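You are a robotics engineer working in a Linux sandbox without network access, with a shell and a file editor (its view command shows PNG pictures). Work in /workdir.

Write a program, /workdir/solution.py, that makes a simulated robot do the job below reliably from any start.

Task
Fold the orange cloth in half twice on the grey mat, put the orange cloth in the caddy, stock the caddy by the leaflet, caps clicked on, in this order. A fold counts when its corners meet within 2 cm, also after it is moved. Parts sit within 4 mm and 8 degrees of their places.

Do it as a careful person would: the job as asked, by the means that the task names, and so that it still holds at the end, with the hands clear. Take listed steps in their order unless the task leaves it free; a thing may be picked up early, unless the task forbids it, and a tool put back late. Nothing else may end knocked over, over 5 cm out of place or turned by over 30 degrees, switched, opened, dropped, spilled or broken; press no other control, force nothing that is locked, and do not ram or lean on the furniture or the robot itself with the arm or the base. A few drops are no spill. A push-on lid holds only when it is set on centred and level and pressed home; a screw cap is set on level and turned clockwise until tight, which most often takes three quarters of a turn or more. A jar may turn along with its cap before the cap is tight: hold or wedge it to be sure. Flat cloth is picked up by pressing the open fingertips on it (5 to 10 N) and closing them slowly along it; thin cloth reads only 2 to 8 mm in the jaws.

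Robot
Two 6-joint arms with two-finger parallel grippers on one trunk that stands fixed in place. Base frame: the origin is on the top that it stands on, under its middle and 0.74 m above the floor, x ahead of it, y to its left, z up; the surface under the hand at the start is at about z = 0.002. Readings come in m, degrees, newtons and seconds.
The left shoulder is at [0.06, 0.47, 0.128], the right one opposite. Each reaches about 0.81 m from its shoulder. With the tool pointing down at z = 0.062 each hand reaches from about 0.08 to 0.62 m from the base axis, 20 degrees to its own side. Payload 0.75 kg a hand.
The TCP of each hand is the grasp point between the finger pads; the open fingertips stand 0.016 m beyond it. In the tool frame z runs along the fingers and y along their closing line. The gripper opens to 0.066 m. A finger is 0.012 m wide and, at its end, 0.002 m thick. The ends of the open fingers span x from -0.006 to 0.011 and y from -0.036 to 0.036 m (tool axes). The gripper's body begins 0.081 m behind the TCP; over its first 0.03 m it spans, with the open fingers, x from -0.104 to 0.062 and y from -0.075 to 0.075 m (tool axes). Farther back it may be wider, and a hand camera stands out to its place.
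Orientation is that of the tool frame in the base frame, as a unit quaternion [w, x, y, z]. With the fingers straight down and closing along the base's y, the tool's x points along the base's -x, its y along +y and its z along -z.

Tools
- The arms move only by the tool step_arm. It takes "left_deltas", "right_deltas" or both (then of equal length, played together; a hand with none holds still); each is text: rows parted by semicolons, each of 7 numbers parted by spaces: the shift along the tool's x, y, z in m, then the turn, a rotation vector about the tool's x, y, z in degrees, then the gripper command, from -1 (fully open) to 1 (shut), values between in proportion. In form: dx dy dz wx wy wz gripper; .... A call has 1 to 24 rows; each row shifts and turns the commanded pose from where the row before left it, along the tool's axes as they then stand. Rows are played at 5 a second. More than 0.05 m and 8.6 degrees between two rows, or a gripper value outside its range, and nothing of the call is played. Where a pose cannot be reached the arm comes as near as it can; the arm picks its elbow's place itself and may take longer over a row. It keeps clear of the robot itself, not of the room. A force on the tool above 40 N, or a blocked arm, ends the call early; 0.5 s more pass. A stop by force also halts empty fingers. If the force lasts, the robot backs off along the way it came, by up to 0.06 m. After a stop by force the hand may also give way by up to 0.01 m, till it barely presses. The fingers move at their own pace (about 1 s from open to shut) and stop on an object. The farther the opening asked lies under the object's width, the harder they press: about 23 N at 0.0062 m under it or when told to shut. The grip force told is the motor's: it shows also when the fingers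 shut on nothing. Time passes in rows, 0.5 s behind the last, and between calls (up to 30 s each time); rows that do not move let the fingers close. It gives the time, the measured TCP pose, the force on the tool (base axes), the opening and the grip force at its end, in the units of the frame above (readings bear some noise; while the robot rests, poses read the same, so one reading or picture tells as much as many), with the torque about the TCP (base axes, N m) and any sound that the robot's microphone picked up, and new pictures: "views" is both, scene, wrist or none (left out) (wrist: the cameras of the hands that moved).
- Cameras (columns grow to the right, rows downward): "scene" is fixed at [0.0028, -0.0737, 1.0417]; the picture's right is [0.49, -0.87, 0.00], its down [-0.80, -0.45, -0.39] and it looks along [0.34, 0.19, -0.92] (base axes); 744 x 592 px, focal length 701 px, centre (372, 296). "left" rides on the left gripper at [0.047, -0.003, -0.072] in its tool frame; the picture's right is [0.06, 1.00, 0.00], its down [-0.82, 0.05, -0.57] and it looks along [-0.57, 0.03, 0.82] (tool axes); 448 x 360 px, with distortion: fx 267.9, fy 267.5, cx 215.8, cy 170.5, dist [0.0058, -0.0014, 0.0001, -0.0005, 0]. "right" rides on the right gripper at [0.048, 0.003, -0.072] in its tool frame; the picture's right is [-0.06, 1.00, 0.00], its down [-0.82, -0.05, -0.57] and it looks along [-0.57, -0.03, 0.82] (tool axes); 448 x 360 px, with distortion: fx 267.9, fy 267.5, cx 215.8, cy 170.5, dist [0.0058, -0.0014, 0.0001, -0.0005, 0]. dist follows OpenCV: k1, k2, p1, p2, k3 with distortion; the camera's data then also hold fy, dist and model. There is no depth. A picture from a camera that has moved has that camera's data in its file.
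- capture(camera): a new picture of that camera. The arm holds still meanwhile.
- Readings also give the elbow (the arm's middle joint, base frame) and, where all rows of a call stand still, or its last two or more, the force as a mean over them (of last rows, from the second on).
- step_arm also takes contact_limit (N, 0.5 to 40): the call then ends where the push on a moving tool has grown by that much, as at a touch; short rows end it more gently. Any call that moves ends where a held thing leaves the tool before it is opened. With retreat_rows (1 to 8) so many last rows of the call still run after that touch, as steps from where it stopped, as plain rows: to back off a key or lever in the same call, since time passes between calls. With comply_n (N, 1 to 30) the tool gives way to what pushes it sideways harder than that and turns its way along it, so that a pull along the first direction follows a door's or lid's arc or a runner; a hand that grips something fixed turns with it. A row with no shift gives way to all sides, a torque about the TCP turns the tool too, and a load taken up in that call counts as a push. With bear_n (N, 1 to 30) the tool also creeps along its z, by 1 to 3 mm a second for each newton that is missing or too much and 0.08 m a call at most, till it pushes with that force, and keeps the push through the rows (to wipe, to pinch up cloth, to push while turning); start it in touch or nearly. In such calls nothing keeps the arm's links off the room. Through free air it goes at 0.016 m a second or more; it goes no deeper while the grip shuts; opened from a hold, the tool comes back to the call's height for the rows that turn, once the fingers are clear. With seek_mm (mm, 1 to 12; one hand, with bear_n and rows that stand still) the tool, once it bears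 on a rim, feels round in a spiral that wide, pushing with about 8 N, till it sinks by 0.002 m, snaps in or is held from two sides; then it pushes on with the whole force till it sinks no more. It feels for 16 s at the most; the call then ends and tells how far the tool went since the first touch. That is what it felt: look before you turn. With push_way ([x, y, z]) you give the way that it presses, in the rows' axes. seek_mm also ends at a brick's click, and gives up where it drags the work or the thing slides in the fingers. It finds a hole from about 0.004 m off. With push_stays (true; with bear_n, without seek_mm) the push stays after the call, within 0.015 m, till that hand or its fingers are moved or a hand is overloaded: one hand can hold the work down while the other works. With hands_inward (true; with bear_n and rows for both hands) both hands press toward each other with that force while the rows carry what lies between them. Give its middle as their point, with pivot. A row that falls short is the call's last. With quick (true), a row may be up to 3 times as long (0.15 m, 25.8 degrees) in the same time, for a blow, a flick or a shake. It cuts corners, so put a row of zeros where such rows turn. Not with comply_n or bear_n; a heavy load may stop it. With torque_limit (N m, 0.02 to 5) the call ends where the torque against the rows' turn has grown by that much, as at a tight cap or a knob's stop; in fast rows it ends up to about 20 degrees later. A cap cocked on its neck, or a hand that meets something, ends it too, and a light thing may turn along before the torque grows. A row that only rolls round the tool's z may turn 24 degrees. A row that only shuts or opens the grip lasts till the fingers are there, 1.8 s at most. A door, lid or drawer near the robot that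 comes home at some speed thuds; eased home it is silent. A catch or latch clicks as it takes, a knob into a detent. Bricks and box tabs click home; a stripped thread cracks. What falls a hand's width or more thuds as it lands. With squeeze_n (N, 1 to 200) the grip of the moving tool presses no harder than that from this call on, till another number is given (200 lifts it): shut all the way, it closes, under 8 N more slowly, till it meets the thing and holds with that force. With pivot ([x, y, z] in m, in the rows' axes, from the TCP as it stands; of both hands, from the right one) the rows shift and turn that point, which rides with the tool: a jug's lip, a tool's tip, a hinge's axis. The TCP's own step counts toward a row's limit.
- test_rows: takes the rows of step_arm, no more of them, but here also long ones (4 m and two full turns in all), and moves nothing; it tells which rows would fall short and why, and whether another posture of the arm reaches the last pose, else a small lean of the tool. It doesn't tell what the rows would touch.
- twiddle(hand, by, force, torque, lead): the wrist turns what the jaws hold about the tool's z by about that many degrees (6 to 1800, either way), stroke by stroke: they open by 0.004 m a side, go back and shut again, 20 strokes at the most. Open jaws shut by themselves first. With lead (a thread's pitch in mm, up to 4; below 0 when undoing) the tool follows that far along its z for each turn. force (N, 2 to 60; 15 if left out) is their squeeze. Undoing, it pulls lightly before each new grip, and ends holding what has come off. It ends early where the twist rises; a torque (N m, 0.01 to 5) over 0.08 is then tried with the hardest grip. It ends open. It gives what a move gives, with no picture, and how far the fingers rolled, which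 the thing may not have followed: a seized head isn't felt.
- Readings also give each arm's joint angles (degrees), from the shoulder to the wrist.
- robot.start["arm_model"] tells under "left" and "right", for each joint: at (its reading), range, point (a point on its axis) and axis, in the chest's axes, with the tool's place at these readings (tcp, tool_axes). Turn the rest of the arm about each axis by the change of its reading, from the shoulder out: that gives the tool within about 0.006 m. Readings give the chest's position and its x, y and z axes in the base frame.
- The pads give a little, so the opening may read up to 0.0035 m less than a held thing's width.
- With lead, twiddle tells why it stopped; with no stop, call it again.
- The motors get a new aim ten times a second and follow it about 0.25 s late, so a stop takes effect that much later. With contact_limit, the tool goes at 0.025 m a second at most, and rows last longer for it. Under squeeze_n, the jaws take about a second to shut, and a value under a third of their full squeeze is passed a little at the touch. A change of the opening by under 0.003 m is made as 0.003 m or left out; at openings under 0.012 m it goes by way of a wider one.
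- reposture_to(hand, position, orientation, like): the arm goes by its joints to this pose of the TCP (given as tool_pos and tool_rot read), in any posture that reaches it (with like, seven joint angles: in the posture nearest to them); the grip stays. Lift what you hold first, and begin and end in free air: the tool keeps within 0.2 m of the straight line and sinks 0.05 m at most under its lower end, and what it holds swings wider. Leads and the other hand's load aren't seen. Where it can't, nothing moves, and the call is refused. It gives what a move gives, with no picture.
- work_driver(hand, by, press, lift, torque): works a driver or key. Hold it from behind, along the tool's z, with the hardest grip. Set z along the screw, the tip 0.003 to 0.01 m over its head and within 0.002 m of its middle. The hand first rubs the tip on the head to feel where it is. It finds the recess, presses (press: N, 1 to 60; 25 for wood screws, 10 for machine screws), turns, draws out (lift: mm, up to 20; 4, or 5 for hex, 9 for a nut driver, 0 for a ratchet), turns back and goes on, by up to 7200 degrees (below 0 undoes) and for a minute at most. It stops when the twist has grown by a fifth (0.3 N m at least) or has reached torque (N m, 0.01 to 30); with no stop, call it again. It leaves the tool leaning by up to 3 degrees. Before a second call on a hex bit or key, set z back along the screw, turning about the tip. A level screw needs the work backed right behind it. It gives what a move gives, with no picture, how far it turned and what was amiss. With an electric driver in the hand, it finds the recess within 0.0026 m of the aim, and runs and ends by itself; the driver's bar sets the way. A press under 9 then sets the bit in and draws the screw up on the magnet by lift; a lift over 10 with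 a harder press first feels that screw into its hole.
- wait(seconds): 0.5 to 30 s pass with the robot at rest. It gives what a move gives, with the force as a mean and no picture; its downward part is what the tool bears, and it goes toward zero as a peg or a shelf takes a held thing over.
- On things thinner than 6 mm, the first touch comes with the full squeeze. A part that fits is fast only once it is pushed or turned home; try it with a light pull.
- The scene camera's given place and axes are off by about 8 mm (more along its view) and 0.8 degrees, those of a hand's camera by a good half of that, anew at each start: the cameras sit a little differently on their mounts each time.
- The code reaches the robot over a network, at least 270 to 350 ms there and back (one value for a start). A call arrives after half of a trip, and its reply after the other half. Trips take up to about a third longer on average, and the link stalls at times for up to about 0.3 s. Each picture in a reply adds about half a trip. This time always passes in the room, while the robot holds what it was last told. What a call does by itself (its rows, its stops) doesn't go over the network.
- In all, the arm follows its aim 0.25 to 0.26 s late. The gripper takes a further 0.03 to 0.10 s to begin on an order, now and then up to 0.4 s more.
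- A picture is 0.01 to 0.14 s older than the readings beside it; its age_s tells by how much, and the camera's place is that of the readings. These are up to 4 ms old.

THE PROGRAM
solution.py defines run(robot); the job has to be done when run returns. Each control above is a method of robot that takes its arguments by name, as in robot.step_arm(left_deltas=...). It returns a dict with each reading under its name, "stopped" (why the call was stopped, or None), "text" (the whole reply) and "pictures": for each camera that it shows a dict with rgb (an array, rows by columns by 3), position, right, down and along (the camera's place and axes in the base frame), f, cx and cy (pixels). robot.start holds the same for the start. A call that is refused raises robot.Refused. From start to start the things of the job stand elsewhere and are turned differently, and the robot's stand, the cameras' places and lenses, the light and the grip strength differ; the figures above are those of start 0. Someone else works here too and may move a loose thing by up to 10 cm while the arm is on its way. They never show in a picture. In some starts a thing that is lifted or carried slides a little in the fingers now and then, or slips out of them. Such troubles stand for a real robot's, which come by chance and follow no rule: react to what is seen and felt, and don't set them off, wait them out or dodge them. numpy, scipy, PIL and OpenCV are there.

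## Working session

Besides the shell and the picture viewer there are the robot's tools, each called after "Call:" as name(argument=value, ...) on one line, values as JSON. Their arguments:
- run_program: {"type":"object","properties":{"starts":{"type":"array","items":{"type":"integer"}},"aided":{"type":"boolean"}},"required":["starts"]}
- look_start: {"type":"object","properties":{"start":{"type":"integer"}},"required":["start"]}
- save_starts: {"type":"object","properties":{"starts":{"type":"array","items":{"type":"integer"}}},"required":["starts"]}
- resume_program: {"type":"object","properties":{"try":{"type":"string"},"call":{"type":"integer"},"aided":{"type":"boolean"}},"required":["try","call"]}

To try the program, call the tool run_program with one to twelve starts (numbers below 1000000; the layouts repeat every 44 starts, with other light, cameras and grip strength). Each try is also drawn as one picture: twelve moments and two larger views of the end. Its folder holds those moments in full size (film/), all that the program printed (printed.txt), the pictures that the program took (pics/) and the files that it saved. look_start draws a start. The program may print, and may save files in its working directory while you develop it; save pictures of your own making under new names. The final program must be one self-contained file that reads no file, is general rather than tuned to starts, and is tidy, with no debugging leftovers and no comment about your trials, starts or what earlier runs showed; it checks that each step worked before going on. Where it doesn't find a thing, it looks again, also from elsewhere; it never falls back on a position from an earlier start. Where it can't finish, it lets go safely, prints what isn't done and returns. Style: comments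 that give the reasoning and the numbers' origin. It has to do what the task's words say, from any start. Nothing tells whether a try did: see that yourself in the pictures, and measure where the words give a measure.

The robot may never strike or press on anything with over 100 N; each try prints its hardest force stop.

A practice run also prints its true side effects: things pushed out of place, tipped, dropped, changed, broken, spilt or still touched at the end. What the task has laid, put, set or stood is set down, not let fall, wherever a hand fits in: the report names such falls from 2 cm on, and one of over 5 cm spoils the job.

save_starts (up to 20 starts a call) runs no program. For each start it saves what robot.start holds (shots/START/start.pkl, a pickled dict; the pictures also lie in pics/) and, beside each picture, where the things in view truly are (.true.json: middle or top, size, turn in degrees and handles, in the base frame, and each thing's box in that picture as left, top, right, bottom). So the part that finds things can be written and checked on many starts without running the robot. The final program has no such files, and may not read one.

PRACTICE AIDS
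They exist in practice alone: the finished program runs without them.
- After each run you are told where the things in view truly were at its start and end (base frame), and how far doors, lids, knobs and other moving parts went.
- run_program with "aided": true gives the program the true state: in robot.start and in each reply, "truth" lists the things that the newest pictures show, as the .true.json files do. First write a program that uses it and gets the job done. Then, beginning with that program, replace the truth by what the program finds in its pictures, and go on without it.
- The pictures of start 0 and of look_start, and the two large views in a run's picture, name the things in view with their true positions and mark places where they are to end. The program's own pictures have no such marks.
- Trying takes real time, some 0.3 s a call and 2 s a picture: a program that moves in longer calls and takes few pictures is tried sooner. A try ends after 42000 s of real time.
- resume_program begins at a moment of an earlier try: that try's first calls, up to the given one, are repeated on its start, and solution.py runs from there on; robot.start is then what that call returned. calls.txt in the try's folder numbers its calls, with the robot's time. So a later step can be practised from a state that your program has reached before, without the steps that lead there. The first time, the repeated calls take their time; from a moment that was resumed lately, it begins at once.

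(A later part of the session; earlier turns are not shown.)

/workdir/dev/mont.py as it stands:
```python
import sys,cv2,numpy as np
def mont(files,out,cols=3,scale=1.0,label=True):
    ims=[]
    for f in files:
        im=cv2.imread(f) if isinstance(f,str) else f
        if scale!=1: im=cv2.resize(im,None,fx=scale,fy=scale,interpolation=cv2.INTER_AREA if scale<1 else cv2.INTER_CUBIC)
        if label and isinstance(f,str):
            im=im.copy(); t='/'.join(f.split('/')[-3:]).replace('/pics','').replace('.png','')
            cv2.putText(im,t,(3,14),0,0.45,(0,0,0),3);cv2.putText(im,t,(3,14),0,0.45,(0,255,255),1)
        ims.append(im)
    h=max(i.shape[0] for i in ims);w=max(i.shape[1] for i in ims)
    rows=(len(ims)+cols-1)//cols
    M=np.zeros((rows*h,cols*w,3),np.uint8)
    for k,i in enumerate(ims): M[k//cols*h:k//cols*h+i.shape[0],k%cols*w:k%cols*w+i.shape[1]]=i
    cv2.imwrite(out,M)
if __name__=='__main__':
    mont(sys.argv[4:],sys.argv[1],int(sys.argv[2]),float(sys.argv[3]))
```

```bash
cd /workdir && cat src/h_stock.py dev/x14.py dev/x16.py dev/x43.py dev/r.sh dev/c.sh dev/sv.py
```

```text
# ---------------------------------------------------------------------------------------------
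# Stocking the caddy
# ---------------------------------------------------------------------------------------------

HAND = "left"       # the parts and the caddy stand on its side
# The leaflet's steps after the cloth: (part, socket, what it goes on, its foot's height on that).
LEAFLET = (("bottle", 0, None, 0), ("blue cap", 0, "bottle", 0.072), ("blower", 1, None, 0),
           ("tube", 2, None, 0), ("black cap", 2, "tube", 0.068),
           ("pot", 3, None, 0), ("lid", 3, "pot", 0.036))
PADS = np.array([0.0, 0.0, 0.009])    # where the pads meet a part, in the tool frame


class Slipped(Exception):
    """What the hand held has left it."""


def left_view(arms, room, load=None):
    """The hand's picture, with a note of where parts cover it."""
    view = arms.view(HAND)
    view.covered = covers(view, room, room.feet)
    if load:
        view.covered |= load.part.cover(view, load.pose(view.tool))
    view.covered = grow(view.covered, 3)
    return view


def left_views(arms, room, poses, load=None):
    views = []
    for pose in poses:
        travel(arms, {HAND: pose}, look=True)
        views.append(left_view(arms, room, load))
    return views


def note_parts(room, views, names):
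    """Find these parts anew, the striking ones first."""
    for name in names:
        room.feet.pop(name, None)
    for name in (name for name in PARTS if name in names):
        foot = find_part(room, name, views)
        if foot is not None:
            room.feet[name] = foot


def look_round(arms, room):
    """Find the caddy and all loose parts again; for what stays missing, look from other sides."""
    loose = [name for name in PARTS if name not in room.stocked]
    arms.jaws[HAND] = FULL_OPENING
    views = seek_caddy(arms, room)
    note_parts(room, views, loose)
    missing = [name for name in loose if name not in room.feet]
    if missing:
        note_parts(room, views + left_views(arms, room, ELSEWHERE), missing)
    dbg("found", {n: (f[:2] * 1e3).round().astype(int).tolist() for n, f in room.feet.items()})  #DBG


def seek_caddy(arms, room, load=None):
    views = []
    for poses in ([pair[HAND] for pair in SURVEY], ELSEWHERE):
        views += left_views(arms, room, poses, load)
        if caddy_in_place(room.world, views) or find_caddy(room.world, views, ("mat",)):
            return views
    raise Trouble("the caddy was not found")


def best_yaw(room, tip, opening, skip):
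    """The turn of the upright hand that leaves it most room, as far as that matters."""
    outward = heading(tip - SHOULDER[HAND])

    def cost(turn):
        poses = [tip_pose(at_height(tip, z), (outward + turn, 0, 0)) for z in (tip[2], SAFE_Z)]
        return (abs(turn) / 20 + 3000 * max(0, 0.02 - room.clearance(poses[0], opening, skip))
                + max(strain(HAND, pose) for pose in poses))
    return outward + min(range(-150, 151, 10), key=cost)


class Load:
    """A part in the fingers. own is its pose in the tool frame, with x toward the camera."""

    def __init__(self, arms, name, foot):
        self.arms, self.name, self.part, self.origin = arms, name, PARTS[name], foot
        p, R = arms.pose(HAND)
        self.own = R.T @ (foot - p) * [1, 0, 1], np.diag([1.0, -1.0, -1.0])
        self.grasped = self.own[0][0]

    def held(self):
        # The pads give by up to 0.0035 and the rubber bulb by some more.
        return self.arms.opening(HAND) > 2 * self.part.radius - 0.009

    def check(self):
        if not self.held():
            raise Slipped

    def pose(self, tool):
        return tool[0] + tool[1] @ self.own[0], tool[1] @ self.own[1]

    def height_over(self, place):
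        return self.pose(self.arms.pose(HAND))[0][2] - place[2]

    def mend(self, tool, foot):
        """Take up where the foot was seen. The grasp explains 2 mm; for more it has swung on the pads."""
        own = (foot - tool[0]) @ tool[1]
        swing = own[0] - np.clip(own[0], self.grasped - 0.002, self.grasped + 0.002)
        self.own = own, rot_y(np.degrees(swing / (own - PADS)[2])) @ np.diag([1.0, -1.0, -1.0])

    def tool_for(self, foot, yaw):
        """The tool pose that has the part upright with its foot here."""
        R = tool_rot(yaw)
        R = rot(np.degrees(np.cross(R @ self.own[1][:, 2], UP))) @ R
        return foot - R @ self.own[0], R


def descend(arms, pose, heights):
    """Down to the pose by stages. Each mends the last one's miss without turning a joint back."""
    return all(arms.move(HAND, (pose[0] + UP * h, pose[1]), step=0.012, rest=1) for h in heights)


def confirm(room, name, view):
    """The foot of a part as this view has it, if it stands about where it is expected, or None."""
    part, free, expected = PARTS[name], [unhidden(view, room, name)], room.parts()[name]
    pose = part.fit([view], upright(expected), STANDING, free)
    dbg("see", name, ((pose[0] - expected) * 1e3).round(1), np.round(part.likeness([view], pose, free)[0], 2)); dbg_part(view, [(name, pose)], "over " + name)  #DBG
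    return at_height(pose[0], expected[2]) if part.likeness([view], pose, free)[0] > 0.4 else None


def pick_up(arms, room, name):
    """Take hold of a standing part from above. Gives its Load, or None if it has to be sought."""
    part = PARTS[name]
    opening = min(2 * part.radius + 0.018, FULL_OPENING)

    def over(height, back=0.0):
        return tip_pose(room.feet[name] - toward(yaw) * back + UP * height, (yaw, 0, 0))

    # Things get moved, so it and the tall parts round it are looked at before the hand goes down.
    yaw = best_yaw(room, room.feet[name] + UP * part.grip, opening, (name,))
    arms.jaws[HAND] = FULL_OPENING
    view, = left_views(arms, room, [over(0.18, 0.04)])
    for other in ("blower", "tube", "pot", "bottle"):
        found = find_part(room, other, [view]) if other in room.feet else None
        if found is not None and norm(found - room.feet[other]) > 0.015:
            return None
    found = confirm(room, name, view)
    if found is None:
        return None
    room.feet[name], arms.jaws[HAND] = found, opening
    if not arms.move(HAND, over(0.15), over(part.height + 0.012), look=True):
        return None
    found = confirm(room, name, arms.view(HAND))
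    if found is None:
        return None
    room.feet[name] = found
    if not descend(arms, over(part.grip), (0.008, 0)):
        return None
    arms.set_jaws({HAND: 0}, look=True, squeeze_n=part.squeeze)
    load = Load(arms, name, found)
    dbg("grip", name, arms.opening(HAND), arms.reply["left_grasp_force"], (load.own[0] * 1e3).round(1)); dbg_held(arms, load)  #DBG
    if not load.held():
        arms.set_jaws({HAND: opening})
        return None
    del room.feet[name]
    return load


def arc_middle(view, centre, radius, image):
    """The middle of a level circle, from the falling edge along its side toward the camera, or None."""
    outward = np.array([toward(heading(view.at - centre) + a) for a in range(-64, 65, 8)])
    for span in (7, 4, 3):
        points = centre + radius * outward
        i, found, _ = view.find_edges(points, np.cross(UP, outward), outward, image, span, 0.25)
        if len(i) < 11:
            return None
        beyond = norm(view.on_plane(found, centre[2]) - centre) - radius
        fit = least_squares(lambda shift: outward[i, :2] @ shift - beyond, [0, 0], loss="cauchy", f_scale=3e-4)
        centre = centre + [*fit.x, 0]
    return centre


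def take_aim(arms, room, load, own, rim, skip):
    """Bring a part over its place. Gives that place as the arm has to aim at it and the hand's yaw."""
    world, part = room.world, load.part
    for _ in range(3):
        yaw = best_yaw(room, world.point("caddy", own) + UP * (part.grip + 0.008), 2 * part.radius + 0.01, skip)
        p, R = load.tool_for(world.point("caddy", own), yaw)
        view, = left_views(arms, room, [(at_height(p, SAFE_Z), R)], load)
        load.check()
        if caddy_in_place(world, [view]):
            break
        seek_caddy(arms, room, load)
    else:
        raise Trouble("the caddy does not stay in its place")
    p, R = load.tool_for(world.point("caddy", own), yaw)
    arms.move(HAND, (at_height(p, SAFE_Z), R), (p + UP * (rim + 0.018), R), look=True)
    load.check()
    view = left_view(arms, room, load)
    caddy_in_place(world, [view], CLOSE)
    return view.for_arm(world.point("caddy", own)), yaw


def feel_about(arms, load, aim, yaw, count, pitch):
    """Tool poses for so many tries round the aim, each with the part lifted clear over it first.

    The play of a fit is finer than the arm's aim. The tries follow a sunflower's spiral.
    """
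    for k in range(count):
        p, R = load.tool_for(aim + pitch * np.sqrt(k) * toward(137.5 * k), yaw)
        height = load.height_over(aim)
        if k:
            arms.push(HAND, shifted(arms, HAND, UP * 0.005), rows=2)
        arms.move(HAND, (p + UP * (height + (0.003 if k else -0.002)), R), rest=1)
        load.check()
        yield p, R


def sink(arms, load, aim, pose, heights):
    """Lower a part by stages for as long as it follows, so that it meets a rim with a few N only."""
    for height in heights:
        way = load.height_over(aim) - height
        if way > 0.002:
            arms.push(HAND, (pose[0] + UP * height, pose[1]), rows=2 + int(way / 0.006))
            dbg_at(arms, load, aim)  #DBG
        if load.height_over(aim) > height + 0.0025:
            return False
    return True


def set_in(arms, room, load, socket, aim, yaw, pitch):
    """One try at lowering a part into its socket, which leaves it half a mm of play all round."""
    # Held a little away from the camera, the foot leaves a dark gap to the socket's rim that shows where both are.
    for back in (0.002, 0.005):
        p, R = load.tool_for(aim + toward(yaw) * back, yaw)
        arms.move(HAND, (p + UP * (SOCKET_DEPTH + 0.012), R), (p + UP * (SOCKET_DEPTH + 0.006), R), step=0.006, look=True)
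        load.check()
        view = arms.view(HAND)
        mouth, foot = room.world.point("caddy", SOCKETS[socket]), load.pose(view.tool)[0]
        level = np.exp(view.light)
        level /= np.median(level[view.teal()])
        seen = arc_middle(view, mouth, SOCKET_RADII[socket], -level), arc_middle(view, foot, load.part.profile[0, 1], level)
        dbg("gap", [None if a is None else ((a - b) @ R * 1e3)[:2].round(1).tolist() for a, b in zip(seen, (mouth, foot))]); dbg_held(arms, load, SOCKETS[socket])  #DBG
        if all(middle is not None for middle in seen):
            aim = view.for_arm(seen[0] - UP * SOCKET_DEPTH)
            load.mend(view.tool, seen[1])
            break
    for p, R in feel_about(arms, load, aim, yaw, 5, pitch):
        if sink(arms, load, aim, (p, R), SOCKET_DEPTH - np.array([0.003, 0.007])):
            arms.push(HAND, (p, R), 3)
            dbg_at(arms, load, aim, 3)  #DBG
            # A part that has slid down between the fingers meets the floor that much sooner.
            if load.height_over(aim) < 0.008:
                return True
    return False


def press_on(arms, load, aim, yaw, rim, pitch):
    """One try at pressing a cap home, which is heard as a snap."""
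    descend(arms, load.tool_for(aim, yaw), (rim + 0.009, rim + 0.003))
    snaps = arms.snaps
    for k, (p, R) in enumerate(feel_about(arms, load, aim, yaw, 10, pitch)):
        # Half a mm off, a cap stops on the neck's bead, 4 to 9 mm high; much force there would twist it.
        # One that has slid in the fingers only seems to stop there, so a fair push is tried now and then.
        if sink(arms, load, aim, (p, R), (max(rim - 0.005, 0.004), 0.004, 0)) or k % 3 == 2:
            for force in (8, 13, 18, 23, 28, 33):
                short = load.height_over(aim)
                if arms.snaps > snaps or (short > 0.003 and force > 18):
                    break
                arms.push(HAND, (p + UP * short, R), force, 2)
                dbg_at(arms, load, aim, force)  #DBG
        if arms.snaps > snaps:
            return True
    return False


def put_in(arms, room, load, socket, under, seat):
    """Set a part in its socket or press a cap on. Says whether it got home."""
    part = load.part
    own = SOCKETS[socket] + UP * (seat - SOCKET_DEPTH)
    rim = PARTS[under].height - seat if under else SOCKET_DEPTH
    for pitch in (0.0007, 0.001):
        aim, yaw = take_aim(arms, room, load, own, rim, (under,))
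        if under:
            home = press_on(arms, load, aim, yaw, rim, pitch)
        else:
            home = set_in(arms, room, load, socket, aim, yaw, pitch)
        arms.push(HAND, arms.pose(HAND), rows=2)
        if home:
            arms.set_jaws({HAND: 2 * part.radius + 0.01}, rows=2)
            room.stocked[load.name] = own
        arms.move(HAND, shifted(arms, HAND, UP * (part.height - part.grip + 0.02)), step=0.012)
        if home:
            return True
    return False


def put_back(arms, room, load):
    """Stand a part where it came from. A new grasp mends whatever it did in the fingers."""
    part = load.part
    opening = min(2 * part.radius + 0.018, FULL_OPENING)
    p, R = load.tool_for(load.origin, best_yaw(room, load.origin + UP * part.grip, opening, ()))
    travel(arms, {HAND: (p + UP * 0.015, R)})
    sink(arms, load, load.origin, (p, R), (0.008, 0.003, -0.002))
    arms.set_jaws({HAND: opening}, rows=4)
    room.feet[load.name] = load.origin
    arms.move(HAND, shifted(arms, HAND, UP * (part.height - part.grip + 0.02)), step=0.012)


def stock(arms, room):
    for name, *place in LEAFLET:
        dbg_tag(name); dbg_save("pre" + name.replace(" ", ""), arms, feet=room.feet, stocked=room.stocked)  #DBG
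        for attempt in range(5):
            if attempt or name not in room.feet:
                look_round(arms, room)
            load = name in room.feet and pick_up(arms, room, name)
            try:
                if load and put_in(arms, room, load, *place):
                    break
                if load:
                    put_back(arms, room, load)
            except Slipped:
                pass
            dbg_lost(arms, name, load)  #DBG
        else:
            raise Trouble(f"the {name} is not in its place")
        dbg_result(arms, room, name)  #DBG
def main(robot):
    arms=dbg_begin(robot);room=Room(arms.world)
    arms.move('right',PARKED['right'])
    stock(arms,room)
def main(robot):
    arms=Arms(robot,World());views=survey(arms);room=Room(arms.world);dbg_save('survey',arms)
    note_parts(room,[v for v in views if v.side=='left'][:6],list(PARTS));dbg('found',len(room.feet))
    fold_and_stow(arms,room)
"""stow variants"""
def nip2(arms, side, inward, opening):
    arms.play({side: [(arms.joints(side), opening)] * 5}, squeeze_n=200, **downward(arms, side, 3))
    track = arms.track({side: [shifted(arms, side, inward * (opening/2+.001))]}, 0.0036)[side]
    openings = np.linspace(opening, 0.013, len(track))
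    arms.play({side: [(joints, o) for (joints, _), o in zip(track, openings)]}, **downward(arms, side, 3))
    arms.play({side: [(arms.joints(side), 0)]}, squeeze_n=20, **downward(arms, side, 3))
def mis(arms,tag):
    arms.robot.capture(camera='scene');c=np.array(dbg_truth('orange cloth')['own_corners']);D=norm(c[:,None]-c)
    dbg('rel',tag,int(D.max()*1e3),((c-at_height(c.mean(0),0))*1e3).round().astype(int).tolist())
def snap(arms,tag):
    P=arms.robot.capture(camera='right')['pictures']['right'];im=cv2.resize(np.ascontiguousarray(P['rgb'][20:320,70:370,::-1][::-1,::-1]),(600,600),interpolation=cv2.INTER_CUBIC)
    cv2.putText(im,dbg_name()+' '+tag,(3,40),0,1.4,(0,255,255),3);dbg_img('T_'+tag,im)
def main(robot):
    V=variant(VARS);arms,e=dbg_resume(robot);room=Room(arms.world);sheet=look_at_cloth(arms);mis(arms,'start')
    tray=room.world.point("caddy", TRAY_MIDDLE);near,free,farh,closed=sheet.frame(FOLD_WAY)
    eye=looking_at(tray+[-.03,-.06,.03],85,20,.17);eye=eye[0]-toward(85)*.06,eye[1]
    while not reachable('right',*eye):eye=eye[0]-toward(60)*.01,eye[1]
    out=heading(closed-free);wedge=V['kind']=='wedge';op=V.get('op',.062 if wedge else .04);inset=V.get('inset',.024 if wedge else .01)
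    choices=[(0,at_height(closed-toward(out)*inset,MAT_TOP),(out+flip,lean,0)) for flip in((0,180) if wedge else(90,-90)) for lean in LEANS]
    stance=best_stance(room,{'left':choices},op,(0,.05));dbg_plan([stance])
    way=out+wrap(heading(room.world.pose("caddy")[1][:, 0])+45-out,90);H=V.get('H',.06);d=toward(way)
    travel(arms,{'right':PARKED['right']});come_down(arms,sheet,stance,op,MAT_TOP if wedge else .006)
    if wedge:pinch(arms,'left',stance['left'],out+180,MAT_TOP)
    else:nip2(arms,'left',-toward(out),op)
    dbg('pinch',arms.opening('left'));mis(arms,'nip')
    tip=arms.tip('left');yaw=stance['left'][1][0];plan=[stance]
    stops=[(tip-toward(out)*.008,H),(tray-d*.13,H),(tray-d*.06,H),(tray+d*0,H-.005),(tray+d*.05,.04),(tray+d*.088,.016)]
    for k,(p,z) in enumerate(stops):
        plan.append(carried(room,plan[-1],{'left':at_height(p,z)},{'left':yaw+(way-out if k else 0)}))
    dbg_plan(plan)
    for k,st in enumerate(plan[1:]):
        arms.move('left',tip_pose(*st['left']),step=.01);mis(arms,'leg%d'%k)
        if k==2:arms.move('right',aloft('right',eye),eye)
        if k>=2:snap(arms,'leg%d'%k)
    let_go(arms,stance);snap(arms,'legend')
    mis(arms,'end');arms.move('right',aloft('right',eye),PARKED['right']);sh=look_at_cloth(arms,True);dbg_look(arms,sh,3)
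VARS=[{'kind':'wedge'},{'kind':'corner'}]
for r in "$@"; do for d in /workdir/runs/$r*; do echo "== ${d##*/}"; grep -h '^rel\|^hems\|^sheet\|^pinch\|^theta\|^left\|^slid\|Error\|## [A-Z]' $d/dbg.txt | grep -v "^theta\|variant {}\|pinch plan\|^rel$" | sed 's/, / /g; s/unseen.*//; s/^rel //' | awk '/^(hems|slid \[ |slid \[-|slid \[[0-9]|pinch|theta|left)/{printf "%s | ", $0; next}{print}' | sed 's/  */ /g' | cut -c1-330; done; done
# c.sh run : one line per start
for d in /workdir/runs/$1*; do echo -n "${d##*_start}: "; grep -h '^sheet\|^## \(pair\|toss\|MISS\|GONE\|STOP\|GAP\)\|Trouble:\|Error' $d/dbg.txt | sed 's/^## //; s/^sheet \(.\)[a-z]* \([0-9.]*\) .*\] \(MIS \([0-9]*\)\)\? unseen.*/\1\2(\4)/; s/()//; s/\([a-z]\)0\./\1./; s/pair /P/' | cut -c1-60 | tr '\n' ' '; echo; done
"""sv.py 'runglob,runglob' pattern cols scale : montage of saved debug images"""
import sys,glob;sys.path.insert(0,'/workdir/dev')
from mont import mont
fs=[f for r in sys.argv[1].split(',') for d in sorted(glob.glob('/workdir/runs/'+r)) for f in sorted(set(g for p in sys.argv[2].split(',') for g in glob.glob(d+'/dbg/*'+p+'*.jpg')))]
mont(fs,'/workdir/dev/v/a.png',int(sys.argv[3]),float(sys.argv[4]),False);print(len(fs))
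```

```bash
cd /workdir && cat src/b_view.py
```

```text
# ---------------------------------------------------------------------------------------------
# Pictures, and the calibration of the arms from them
# ---------------------------------------------------------------------------------------------

# Sizes of the mat and the caddy, measured in pictures. The caddy's own frame has x along the
# row of sockets, from the first to the last of the leaflet, and y from them toward the tray.
MAT_HALF = np.array([0.21, 0.19])
MAT_TOP = 0.002
BLOCK = (np.array([-0.1, -0.125, 0.0]), np.array([0.1, -0.063, 0.024]))
TRAY = (np.array([-0.1, -0.063, 0.0]), np.array([0.1, 0.125, 0.034]))
TRAY_MIDDLE = np.array([0.0, 0.031, 0.004])
TRAY_HALF = np.array([0.096, 0.09])
SOCKETS = np.array([[x, -0.094, 0.024] for x in (-0.07025, -0.01925, 0.02875, 0.07075)])
SOCKET_RADII = (0.0165, 0.0215, 0.013, 0.0175)
SOCKET_DEPTH = 0.02

# Colours are told by ln(red / green) and ln(blue / green), which shade hardly changes. Each
# camera's cast is taken out by bringing the wooden top to these values.
WOOD = np.array([0.25, -0.48])


class Edges:
    """Points on a thing's edges, with the edge's direction and the normals of both its faces."""

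    def __init__(self, rows):
        self.at, self.along, self.first, self.second = (np.array(c, float) for c in zip(*rows))


def box_edges(low, high, spacing=0.009):
    rows, axes = [], np.eye(3)
    for a, i, j in itertools.product(range(3), (0, 1), (0, 1)):
        b, c = (a + 1) % 3, (a + 2) % 3
        count = max(1, int((high[a] - low[a]) / spacing))
        for t in (np.arange(count) + 0.5) / count:
            p = np.empty(3)
            p[a], p[b], p[c] = low[a] + (high[a] - low[a]) * t, (low, high)[i][b], (low, high)[j][c]
            rows.append((p, axes[a], axes[b] * (2 * i - 1), axes[c] * (2 * j - 1)))
    return rows


MAT_EDGES = Edges(r for r in box_edges(np.r_[-MAT_HALF, 0], np.r_[MAT_HALF, MAT_TOP])
                  if r[0][2] == MAT_TOP)
CADDY_EDGES = Edges(r for r in box_edges(*BLOCK) + box_edges(*TRAY) if r[0][1] != TRAY[0][1])
RIM_EDGES = Edges((centre + radius * toward(a), toward(a + 90), -toward(a), -toward(a))
                  for centre, radius in zip(SOCKETS, SOCKET_RADII) for a in range(0, 360, 15))


def finger_lines(opening, sign):
    """The corners of a fingertip and the directions of the two long edges that outline the finger
    in its hand's camera (tool frame; triangulated from pictures at several openings)."""
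    near, far = (np.array([x, sign * opening / 2, TIP[2]]) for x in (0.0074, -0.0028))
    return near, far, np.array([0.18, sign * 0.511, -1]), np.array([-0.363, sign * 0.101, -1])


def finger_edges(opening):
    rows = []
    for sign in (-1, 1):
        near, far, outer, inner = finger_lines(opening, sign)
        for start, way, steps, out in ((near, outer, np.linspace(0.002, 0.03, 14), [1, 0, 0]),
                                       (far, inner, np.linspace(0.003, 0.055, 20), [0, -sign, 0]),
                                       (near, far - near, np.linspace(0.2, 0.8, 6), [0, -sign, 0])):
            rows += [(start + way * t, unit(way), out, out) for t in steps]
    return Edges(rows)


def read_pose(reply, side):
    turn = Rotation.from_quat(np.roll(reply[side + "_tool_rot"], -1))
    return np.array(reply[side + "_tool_pos"], float), turn.as_matrix()


def sample(image, pixels, order=1, outside=None):
    mode = {"mode": "nearest"} if outside is None else {"cval": outside}
    return ndimage.map_coordinates(image, [pixels[..., 1], pixels[..., 0]], order=order, **mode)


def blobs(mask, least):
    """The connected parts of a mask with at least so many pixels, the largest first."""
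    count, labels, stats, _ = cv2.connectedComponentsWithStats(mask.astype(np.uint8))
    order = sorted(range(1, count), key=lambda k: -stats[k, cv2.CC_STAT_AREA])
    return [labels == k for k in order if stats[k, cv2.CC_STAT_AREA] >= least]


def grow(mask, pixels):
    """The mask widened by so many pixels, or narrowed for a negative number."""
    disc = cv2.getStructuringElement(cv2.MORPH_ELLIPSE, (2 * abs(pixels) + 1,) * 2)
    return (cv2.dilate if pixels > 0 else cv2.erode)(mask.astype(np.uint8), disc) > 0


class View:
    """A hand camera's picture with the best estimate of where it was taken."""

    def __init__(self, reply, side, world):
        picture = reply["pictures"][side]
        self.side, self.world, self.rgb = side, world, picture["rgb"]
        self.shape = self.rgb.shape[:2]
        self.opening = reply[side + "_opening"]
        p, R = read_pose(reply, side)
        self.joints = inverse(side, p, R)
        axes = np.array([picture["right"], picture["down"], picture["along"]]).T
        self.given_mount = R.T @ (picture["position"] - p), R.T @ axes
        self.given_focal = np.array([picture["f"], picture.get("fy", picture["f"])])
        self.centre = np.array([picture["cx"], picture["cy"]]) - 0.5
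        self.radial = picture.get("dist", [0.0])[0]
        self.play = np.zeros(6)     # what the arm's model misses in this one posture
        self.covered = np.zeros(self.shape, bool)   # by parts, which hide the caddy's edges
        self.smooth = cv2.GaussianBlur(self.rgb.astype(np.float32), (0, 0), 0.7) + 4
        world.mounts.setdefault(side, self.given_mount)
        self.balance()
        self.place()

    def balance(self):
        cast = self.world.casts.get(self.side, np.zeros(2))
        image = self.smooth * np.exp([-cast[0], 0, -cast[1]]).astype(np.float32)
        red, green, blue = np.moveaxis(image, 2, 0)
        level = image.mean(axis=2)
        self.light = np.log(level)
        self.red, self.blue = np.log(red / green), np.log(blue / green)
        # Differences instead of ratios keep a blurred edge in its place.
        self.tealness, self.warmth = (green - red) / level, (red - blue) / level
        wood = (np.abs(self.red - WOOD[0]) < 0.12) & (np.abs(self.blue - WOOD[1]) < 0.15)
        self.table_light = np.median(self.light[wood] if wood.mean() > 0.02 else self.light)

    def place(self):
        """Take up the newest calibration."""
        self.tool = self.world.tool_pose(self.side, self.joints, self.play)
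        self.at, self.axes = self.world.camera_pose(self.side, self.tool)
        self.focal = self.given_focal * (1 + self.world.arm(self.side)[FOCAL] / 100)
        mask = np.zeros(self.shape, np.uint8)
        for sign in (-1, 1):
            near, far, outer, inner = finger_lines(self.opening, sign)
            # The last two corners take in the bulge at the finger's root.
            corners = [near, far, far + inner * 0.085, near + outer * 0.055,
                       near + outer * 0.046 + [0.005, 0, 0], near + outer * 0.046 + [0.005, sign * 0.05, 0],
                       near + outer * 0.07 + [-0.03, sign * 0.05, 0]]
            outline = self.pixels(self.from_tool(np.array(corners)))
            cv2.fillConvexPoly(mask, cv2.convexHull(np.round(outline).astype(np.int32)), 1)
        self.free = ~grow(mask, 3)

    def from_tool(self, points):
        return self.tool[0] + points @ self.tool[1].T

    def for_arm(self, point):
        """Where the arm has to aim, from about this posture, to meet a point seen here."""
        p, R = self.world.tool_pose(self.side, self.joints)
        return p + R @ ((point - self.tool[0]) @ self.tool[1])

    def depth(self, points):
        return (points - self.at) @ self.axes[:, 2]

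    def pixels(self, points):
        local = (points - self.at) @ self.axes
        flat = local[..., :2] / np.maximum(local[..., 2:], 0.005)
        bulge = 1 + self.radial * np.minimum((flat ** 2).sum(-1, keepdims=True), 2)
        return flat * bulge * self.focal + self.centre

    def rays(self, pixels):
        flat = (np.asarray(pixels, float) - self.centre) / self.focal
        flat = flat / (1 + self.radial * (flat ** 2).sum(-1, keepdims=True))
        return np.concatenate([flat, np.ones_like(flat[..., :1])], axis=-1) @ self.axes.T

    def on_plane(self, pixels, z):
        rays = self.rays(pixels)
        return self.at + rays * (z - self.at[2]) / np.minimum(rays[..., 2:], -1e-3)

    def sees(self, points):
        return (sample(self.free, self.pixels(points), 0, False) > 0) & (self.depth(points) > 0.02)

    def find_edges(self, points, along, outward, image, span, least, free=None):
        """Search across predicted edges for where the image falls most steeply going outward.

        Gives the indices of the points with such a fall, its pixels and the pixel normals.
        """
        start = self.pixels(points)
        tangent = unit(self.pixels(points + along * 1e-3) - start)
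        normal = tangent[:, ::-1] * [1, -1]
        normal *= np.sign(((self.pixels(points + outward * 1e-3) - start) * normal).sum(1))[:, None]
        steps = np.arange(-span - 2, span + 2.1, 0.5)
        line = start[:, None] + steps[None, :, None] * normal[:, None]
        profile = np.mean([sample(image, line + k * tangent[:, None]) for k in (-1.5, 0, 1.5)], 0)
        steps, fall = steps[2:-2], profile[:, :-4] - profile[:, 4:]
        fall = fall * sample(self.free if free is None else free, line[:, 2:-2], 0, False)
        peak = np.argmax(fall * (1 - 0.3 * np.abs(steps) / span), 1).clip(1, len(steps) - 2)
        before, top, after = (fall[np.arange(len(points)), peak + k] for k in (-1, 0, 1))
        shift = 0.25 * (before - after) / np.minimum(before - 2 * top + after, -1e-6)
        found = start + (steps[peak] + shift.clip(-0.5, 0.5))[:, None] * normal
        good = np.flatnonzero((top > least) & (before > 0) & (after > 0) & (self.depth(points) > 0.02))
        return good, found[good], normal[good]

    def slopes(self, points, normals):
        """How far the points' pixels move along the normals for a m of their own motion."""
        local = (points - self.at) @ self.axes
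        scaled = normals * self.focal / local[:, 2:]
        along = -(scaled * local[:, :2]).sum(1, keepdims=True) / local[:, 2:]
        return np.hstack([scaled, along]) @ self.axes.T

    def teal(self):
        return (self.red < -0.3) & (self.blue > -0.42) & (self.blue < 0.1 - 0.1 * self.red)

    def grey(self):
        return (np.abs(self.red) < 0.15) & (np.abs(self.blue) < 0.25)

    def orange(self):
        return (self.red > 0.2 - 0.36 * self.blue) & (self.blue < -0.2) & (self.red < -1.5 * self.blue)


def moved(pose, change):
    """A pose shifted by change[:3] (mm) and turned by change[3:] about its own origin."""
    return pose[0] + change[:3] * 1e-3, rot(change[3:]) @ pose[1]


def difference(pose, other):
    return np.r_[(pose[0] - other[0]) * 1e3, rotvec(pose[1] @ other[1].T)]


# What is unknown about an arm, with its likely size (mm, degrees, degrees per N m, per cent).
# The tool is some mm and 2 to 6 degrees off its reading and the camera about 5 mm and 0.4 degrees
# off its given mount; these terms explain that to about 1 mm and 0.15 degrees, the PLAY.
ZEROS, SAG, STAND, MOUNT, FOCAL = slice(0, 6), slice(6, 12), slice(12, 18), slice(18, 24), 24
ARM_SPREAD = np.r_[1.5, 1, 1.2, 2.5, 2.5, 2, 0.01, 0.04, 0.4, 0.7, 0.7, 2,
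                   6, 3, 3, 0.25, 0.25, 0.01, 4, 4, 4, 0.25, 0.25, 0.25, 0.5]
PLAY = np.r_[0.8, 0.8, 0.8, 0.15, 0.15, 0.15]
# The caddy may rest with one end on the mat, hence its leeway in height and tilt.
THING_SPREAD = {"mat": np.r_[30, 30, 0.05, 0.01, 0.01, 6], "caddy": np.r_[30, 30, 0.6, 0.15, 0.15, 8]}
NUDGE = np.r_[3, 3, 0.05, 0.01, 0.01, 1.5]     # it slides easily, so every fit allows for this much
SLOTS = {"left": slice(0, 25), "right": slice(25, 50), "mat": slice(50, 56), "caddy": slice(56, 62)}


class World:
    """One least-squares estimate of both arms' errors and of the mat's and caddy's poses."""

    def __init__(self):
        self.state, self.prior = np.zeros(62), np.zeros(62)
        self.cov = np.diag(np.r_[ARM_SPREAD, ARM_SPREAD, THING_SPREAD["mat"], THING_SPREAD["caddy"]] ** 2)
        self.rough, self.mounts, self.casts = {}, {}, {}

    def arm(self, side):
        return self.state[SLOTS[side]]

    def pose(self, thing):
        return moved(self.rough[thing], self.state[SLOTS[thing]])

    def point(self, thing, own):
        p, R = self.pose(thing)
        return p + np.asarray(own) @ R.T

    def own(self, thing, points):
        p, R = self.pose(thing)
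        return (points - p) @ R

    def put(self, thing, x, y, yaw):
        """Start afresh from a rough pose of the thing."""
        slot = SLOTS[thing]
        self.rough[thing] = np.array([x, y, 0.0]), rot_z(yaw)
        self.state[slot] = self.prior[slot] = 0
        self.cov[slot, :] = self.cov[:, slot] = 0
        self.cov[slot, slot] = np.diag(THING_SPREAD[thing] ** 2)

    def tool_pose(self, side, joints, play=np.zeros(6), errors=None):
        """Where the tool truly is at these joint readings."""
        e = self.arm(side) if errors is None else errors
        p, R, _, _ = forward(side, joints + e[ZEROS] + e[SAG] * gravity_torque(side, joints))
        origin, tilt = moved((SHOULDER[side], np.eye(3)), e[STAND])
        return moved((origin + tilt @ (p - SHOULDER[side]), tilt @ R), play)

    def joints_for(self, side, pose):
        """The joint readings at which the tool truly has this pose."""
        e = self.arm(side)
        origin, tilt = moved((SHOULDER[side], np.eye(3)), e[STAND])
        joints = inverse(side, SHOULDER[side] + tilt.T @ (pose[0] - origin), tilt.T @ pose[1]) - e[ZEROS]
        return joints - e[SAG] * gravity_torque(side, joints)

    def camera_pose(self, side, tool, errors=None):
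        e = self.arm(side) if errors is None else errors
        p, R = moved(self.mounts[side], e[MOUNT])
        return tool[0] + tool[1] @ p, tool[1] @ R

    def learn_cast(self, views):
        """The commonest warm colour in a camera's pictures of the table is the wood's."""
        side = views[0].side
        old = self.casts.get(side, np.zeros(2))
        warm = np.concatenate([np.stack([v.red, v.blue], -1)[v.free & (v.light > 4)][::5] for v in views])
        counts, reds, blues = np.histogram2d(*(warm + old).T, (np.arange(0.1, 0.48, 0.01),
                                                               np.arange(-0.72, -0.27, 0.01)))
        i, j = np.unravel_index(ndimage.gaussian_filter(counts, 3).argmax(), counts.shape)
        self.casts[side] = np.array([reds[i], blues[j]]) - WOOD
        for view in views:
            view.balance()

    def sightings(self, view, thing, span):
        """Edge points of a thing in a view: a list of (points, their pixels, pixel normals, how many were sought)."""
        if thing == "fingers":
            e = finger_edges(view.opening)
            points, R = view.from_tool(e.at), view.tool[1]
            i, found, normal = view.find_edges(points, e.along @ R.T, e.first @ R.T, -view.light, span,
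                                               0.25, np.ones(view.shape, bool))
            return [(points[i], found, normal, len(points))]
        p, R = self.pose(thing)
        plans = {"mat": [(MAT_EDGES, -view.warmth, span, 0.15)],
                 "caddy": [(CADDY_EDGES, view.tealness, span, 0.15), (RIM_EDGES, view.light, min(span, 8), 0.12)]}
        result = []
        for e, image, reach, least in plans[thing]:
            points, along, first, second = p + e.at @ R.T, e.along @ R.T, e.first @ R.T, e.second @ R.T
            keep = view.sees(points) & ~sample(view.covered, view.pixels(points), 0)
            if e is CADDY_EDGES:    # only its outline: there one face is seen and the other is not
                sight = view.at - points
                keep &= ((sight * first).sum(1) > 0) != ((sight * second).sum(1) > 0)
            outward = (first + second) * ([1, 1, 0] if e is MAT_EDGES else 1)
            i, found, normal = view.find_edges(points[keep], along[keep], outward[keep], image, reach, least,
                                               view.free & ~view.covered)
            inside, outside = found - 2.5 * normal, found + 2.5 * normal
            if e is MAT_EDGES:
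                fits = (sample(view.warmth, inside) < 0.3) & (sample(view.tealness, inside) < 0.2)
                fits &= sample(view.red, outside) < 0.45
            else:
                fits = sample(view.tealness, outside if e is RIM_EDGES else inside) > 0.2
            result.append((points[keep][i][fits], found[fits], normal[fits], keep.sum()))
        return result

    def adjust(self, views, things, spans, keep=True):
        """Fit the estimate to the things' edges in these views, searching ever closer (pixels).

        With keep the result becomes the prior knowledge, so a view should be kept only once.
        """
        cov = self.cov.copy()
        cov[SLOTS["caddy"], SLOTS["caddy"]] += np.diag(NUDGE ** 2)
        weight = np.linalg.inv(cov)
        for span in spans:
            normal, gradient, plays = weight.copy(), weight @ (self.state - self.prior), []
            for view in views:
                view.place()
                H, g = self.equations(view, things, span)
                own = np.linalg.inv(H[-6:, -6:] + np.diag(PLAY ** -2.0))
                pull = g[-6:] + view.play / PLAY ** 2
                normal += H[:-6, :-6] - H[:-6, -6:] @ own @ H[-6:, :-6]
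                gradient += g[:-6] - H[:-6, -6:] @ own @ pull
                plays.append((own @ pull, own @ H[-6:, :-6]))
            step = -np.linalg.solve(normal, gradient)
            self.state += step
            for view, (alone, coupled) in zip(views, plays):
                view.play = view.play - alone - coupled @ step
        if keep:
            self.prior, self.cov = self.state.copy(), np.linalg.inv(normal)
        for view in views:
            view.place()

    def equations(self, view, things, span):
        """Normal equations of one view in the state and, last, the view's own play."""
        side, size, camera = view.side, len(self.state) + 6, (view.at, view.axes)
        motion = np.zeros((6, size))    # of the camera, for each unknown
        for k, change in enumerate(np.eye(FOCAL + 1)[:FOCAL] * 1e-3):
            errors = self.arm(side) + change
            tool = self.tool_pose(side, view.joints, view.play, errors)
            motion[:, SLOTS[side].start + k] = difference(self.camera_pose(side, tool, errors), camera) * 1e3
        for k, change in enumerate(np.eye(6) * 1e-3):
            motion[:, k - 6] = difference(self.camera_pose(side, moved(view.tool, change)), camera) * 1e3
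        on_mount = np.zeros(size, bool)
        on_mount[SLOTS[side]][MOUNT] = True

        def rigid(slopes, arms):
            return np.hstack([slopes * 1e-3, np.radians(np.cross(arms, slopes))])

        H, g = np.zeros((size, size)), np.zeros(size)
        for thing in things:
            for points, found, normal, _ in self.sightings(view, thing, span):
                shown, slopes = view.pixels(points), view.slopes(points, normal)
                J = -rigid(slopes, points - view.at) @ motion
                if thing == "fingers":
                    J *= on_mount
                else:
                    J[:, SLOTS[thing]] = rigid(slopes, points - self.pose(thing)[0])
                J[:, SLOTS[side].start + FOCAL] = ((shown - view.centre) * normal).sum(1) / 100
                miss = ((shown - found) * normal).sum(1)
                # Neighbouring points share their errors, so each counts as good to 1 pixel only.
                scale = max(1.0, span / 5)
                weights = 1 / (scale ** 2 + (miss * 1.5) ** 2)
                H += J.T @ (J * weights[:, None])
                g += J.T @ (weights * miss)
        return H, g

    def support(self, views, thing):
        """For each kind of the thing's edges: how many points lie within a pixel of the estimate, of how many."""
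        return np.sum([[(np.sum(np.abs(((view.pixels(points) - found) * normal).sum(1)) < 1), sought)
                        for points, found, normal, sought in self.sightings(view, thing, 4)] for view in views], 0)

    def copy(self):
        return [part.copy() for part in (self.state, self.prior, self.cov, self.rough)]

    def restore(self, saved, views=()):
        self.state, self.prior, self.cov, self.rough = (part.copy() for part in saved)
        for view in views:
            view.play = np.zeros(6)
            view.place()


class Map:
    """A square grid over the table, for what the views show as seen from straight above."""

    def __init__(self, low, high, cell):
        self.low, self.cell = np.array(low[:2], float), cell
        self.shape = tuple(np.ceil((np.array(high[:2]) - self.low) / cell).astype(int)[::-1])

    def points(self, z):
        rows, columns = np.indices(self.shape)
        return self.to_table(np.stack([columns, rows], -1), z)

    def to_table(self, cells, z):
        xy = self.low + np.asarray(cells) * self.cell
        return np.concatenate([xy, np.full_like(xy[..., :1], z)], axis=-1)

    def to_cells(self, points):
        return (np.asarray(points)[..., :2] - self.low) / self.cell

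    def warp(self, view, image, z):
        """The image on the plane at height z, and where the view sees that plane."""
        points = self.points(z)
        return sample(image.astype(np.float32), view.pixels(points)), view.sees(points)


TABLE = Map((-0.1, -0.65), (0.7, 0.65), 0.005)


def find_rectangle(views, colour, half, z):
    """x, y and yaw (up to half a turn) of the rectangle that this colour fills best, or None."""
    votes, seen = np.zeros(TABLE.shape), np.zeros(TABLE.shape)
    for view in views:
        mask, visible = TABLE.warp(view, colour(view), z)
        votes += (2 * mask - 1) * visible
        seen += visible
    votes = (votes / np.maximum(seen, 1)).astype(np.float32)
    reach = int(norm(half) / TABLE.cell) + 6
    offsets = np.moveaxis(np.indices((2 * reach + 1,) * 2)[::-1] - reach, 0, -1) * TABLE.cell
    best = (0.15 * 4 * half.prod() / TABLE.cell ** 2, None)    # less than that is no find
    for yaw in range(0, 180, 3):
        beyond = (np.abs(offsets @ rot_z(yaw)[:2, :2]) - half).max(-1)
        # The colour should fill the rectangle and be missing from a band around it.
        kernel = np.where(beyond < 0, 1, np.where(beyond < 0.025, -1, 0)).astype(np.float32)
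        score = cv2.filter2D(votes, -1, kernel, borderType=cv2.BORDER_CONSTANT)
        _, top, _, cell = cv2.minMaxLoc(score)
        if top > best[0]:
            best = top, (*TABLE.to_table(cell, z)[:2], yaw)
    return best[1]


WIDE = (30, 22, 16, 11, 8, 6, 4, 3, 3)      # 6 degrees of error are 28 pixels
CLOSE = (8, 5, 3, 3)


def caddy_in_place(world, views, spans=WIDE[2:]):
    """Fit the caddy near its last place; it is there if most of the edges in view bear that out."""
    saved = world.copy()
    world.adjust(views, ("caddy", "mat"), spans)
    met, shown = world.support(views, "caddy").sum(0)
    dbg("caddy", difference(world.pose("caddy"), moved(saved[3]["caddy"], saved[0][SLOTS["caddy"]]))[[0, 1, 5]].round(1), world.support(views, "caddy").tolist())  #DBG
    if met >= max(8, 0.45 * shown):
        return True
    world.restore(saved, views)
    return False


def find_caddy(world, views, others=()):
    """Find the caddy anew. Its outline leaves the heading open; the sockets' rims settle it."""
    rough = find_rectangle(views, View.teal, np.array([0.1, 0.125]), 0.02)
    if rough is None:
        return False
    saved, tries = world.copy(), []
    for quarter in range(4):
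        world.put("caddy", rough[0], rough[1], rough[2] + 90 * quarter)
        world.adjust(views, ("caddy", *others), WIDE, keep=False)
        outline, rims = world.support(views, "caddy")[:, 0]
        tries.append((outline + 2 * rims, rims, world.copy()))
        world.restore(saved, views)
    _, rims, best = max(tries, key=lambda t: t[0])
    if rims >= 15:
        world.restore(best, views)
    return rims >= 15
```

```bash
cd /workdir && bash dev/r.sh 112 113 114; cat dev/ed.py; ls runs | tail -30 | tr '\n' ' '
```

```text
== 112_start10
pinch variant {'CI': 0.032 'CZ': 0.012 'GU': 0.022 'GV': 0.028 'RZ': 0.016} | start [[7 133 14] [-3 140 7] [3 -140 3] [6 -142 4]]
down [[7 131 15] [-4 137 15] [3 -140 3] [6 -141 4]]
pinch 0.0022 0.0024 | shut [[7 130 16] [6 130 8] [4 -139 3] [12 -135 4]]
low [[0 -124 29] [4 -119 26] [4 -139 3] [11 -135 4]]
pinch [0.0024 0.0024] 0.0178 | o12 [[3 -134 29] [3 -126 25] [4 -139 3] [10 -136 4]]
o40 [[2 -138 32] [2 -131 26] [4 -139 3] [10 -136 4]]
laid [[1 -155 3] [2 -143 10] [4 -139 3] [10 -136 4]]
patted [[1 -156 3] [3 -144 9] [4 -139 3] [10 -136 4]]
sheet packet 0.291 [152 147 148 150] [3 11 6 3] MIS 21 
pinch 0.0022 | pinch trail 43 21 | pinch trail 35 22 | pinch trail 67 22 | pinch trail 77 28 | pinch trail 64 29 | pinch trail 53 30 | sheet tray 0.277 [157 155 137 141] [3 20 2 5] MIS 30 
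== 113_start3
pinch variant {'CI': 0.032 'CZ': 0.012 'GU': 0.022 'GV': 0.028 'RZ': 0.016} | start [[-2 127 5] [-3 137 6] [3 -137 3] [7 -143 9]]
down [[-4 127 9] [-5 137 12] [3 -137 3] [6 -142 9]]
pinch 0.0022 0.0025 | shut [[-2 122 12] [3 131 12] [3 -137 3] [13 -134 10]]
low [[-7 -118 20] [2 -119 26] [4 -138 3] [12 -135 5]]
pinch [0.0022 0.0025] 0.0165 | o12 [[-6 -124 25] [3 -124 29] [4 -138 3] [12 -135 7]]
o40 [[-5 -128 26] [3 -127 28] [4 -138 3] [12 -135 7]]
laid [[-3 -140 13] [5 -135 14] [4 -138 3] [12 -135 6]]
patted [[-3 -141 12] [7 -137 12] [4 -138 3] [12 -135 5]]
sheet packet 0.279 [151 137 146 151] [3 11 7 3] MIS 17 
pinch 0.0034 | pinch trail 44 19 | pinch trail 40 18 | pinch trail 73 18 | pinch trail 82 19 | pinch trail 69 19 | pinch trail 53 20 | sheet tray 0.263 [145 145 138 144] [3 13 3 7] MIS 20 
== 114_start14
pinch variant {'CI': 0.032 'CZ': 0.012 'GU': 0.022 'GV': 0.028 'RZ': 0.016} | start [[4 138 3] [-2 138 4] [2 -138 3] [3 -140 5]]
down [[5 132 24] [2 130 23] [-2 -137 4] [-1 -135 5]]
pinch 0.0022 0.0024 | shut [[3 134 22] [1 132 20] [0 -134 3] [1 -132 5]]
low [[-5 -125 33] [-5 -122 32] [0 -134 3] [1 -132 4]]
pinch [0.0022 0.0024] 0.0173 | o12 [[-2 -128 32] [-3 -126 32] [0 -134 3] [1 -132 5]]
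o40 [[1 -129 28] [-1 -128 27] [0 -134 3] [1 -132 4]]
laid [[4 -138 11] [3 -135 11] [0 -134 3] [1 -132 4]]
patted [[4 -139 10] [4 -136 11] [0 -134 3] [1 -132 4]]
sheet packet 0.272 [148 123 147 166] [11 3 3 5] MIS 9 
pinch 0.0019 | pinch trail 47 10 | pinch trail 46 10 | pinch trail 66 10 | pinch trail 72 10 | pinch trail 51 19 | pinch trail 43 18 | sheet tray 0.269 [148 132 144 155] [9 6 2 8] MIS 18 
def sub(p,*pairs):
    p='/workdir/'+p;s=open(p).read()
    for a,b in pairs:
        assert a in s,(p,a)
        s=s.replace(a,b)
    open(p,'w').write(s)
099_start6 100_start3 101_start1 102_start6 103_start0 103_start14 103_start16 103_start2 103_start4 103_start5 103_start7 103_start8 104_start4 105_start4 106_start0 106_start10 106_start14 106_start16 106_start2 106_start3 106_start5 106_start9 107_start9 108_start9 109_start9 110_start9 111_start9 112_start10 113_start3 114_start14 
```

```bash
cd /workdir && python dev/sv.py '112*,113*,114*' T_down,T_low,T_free,S_packet,S_tray 5 .5
```

```text
15
```

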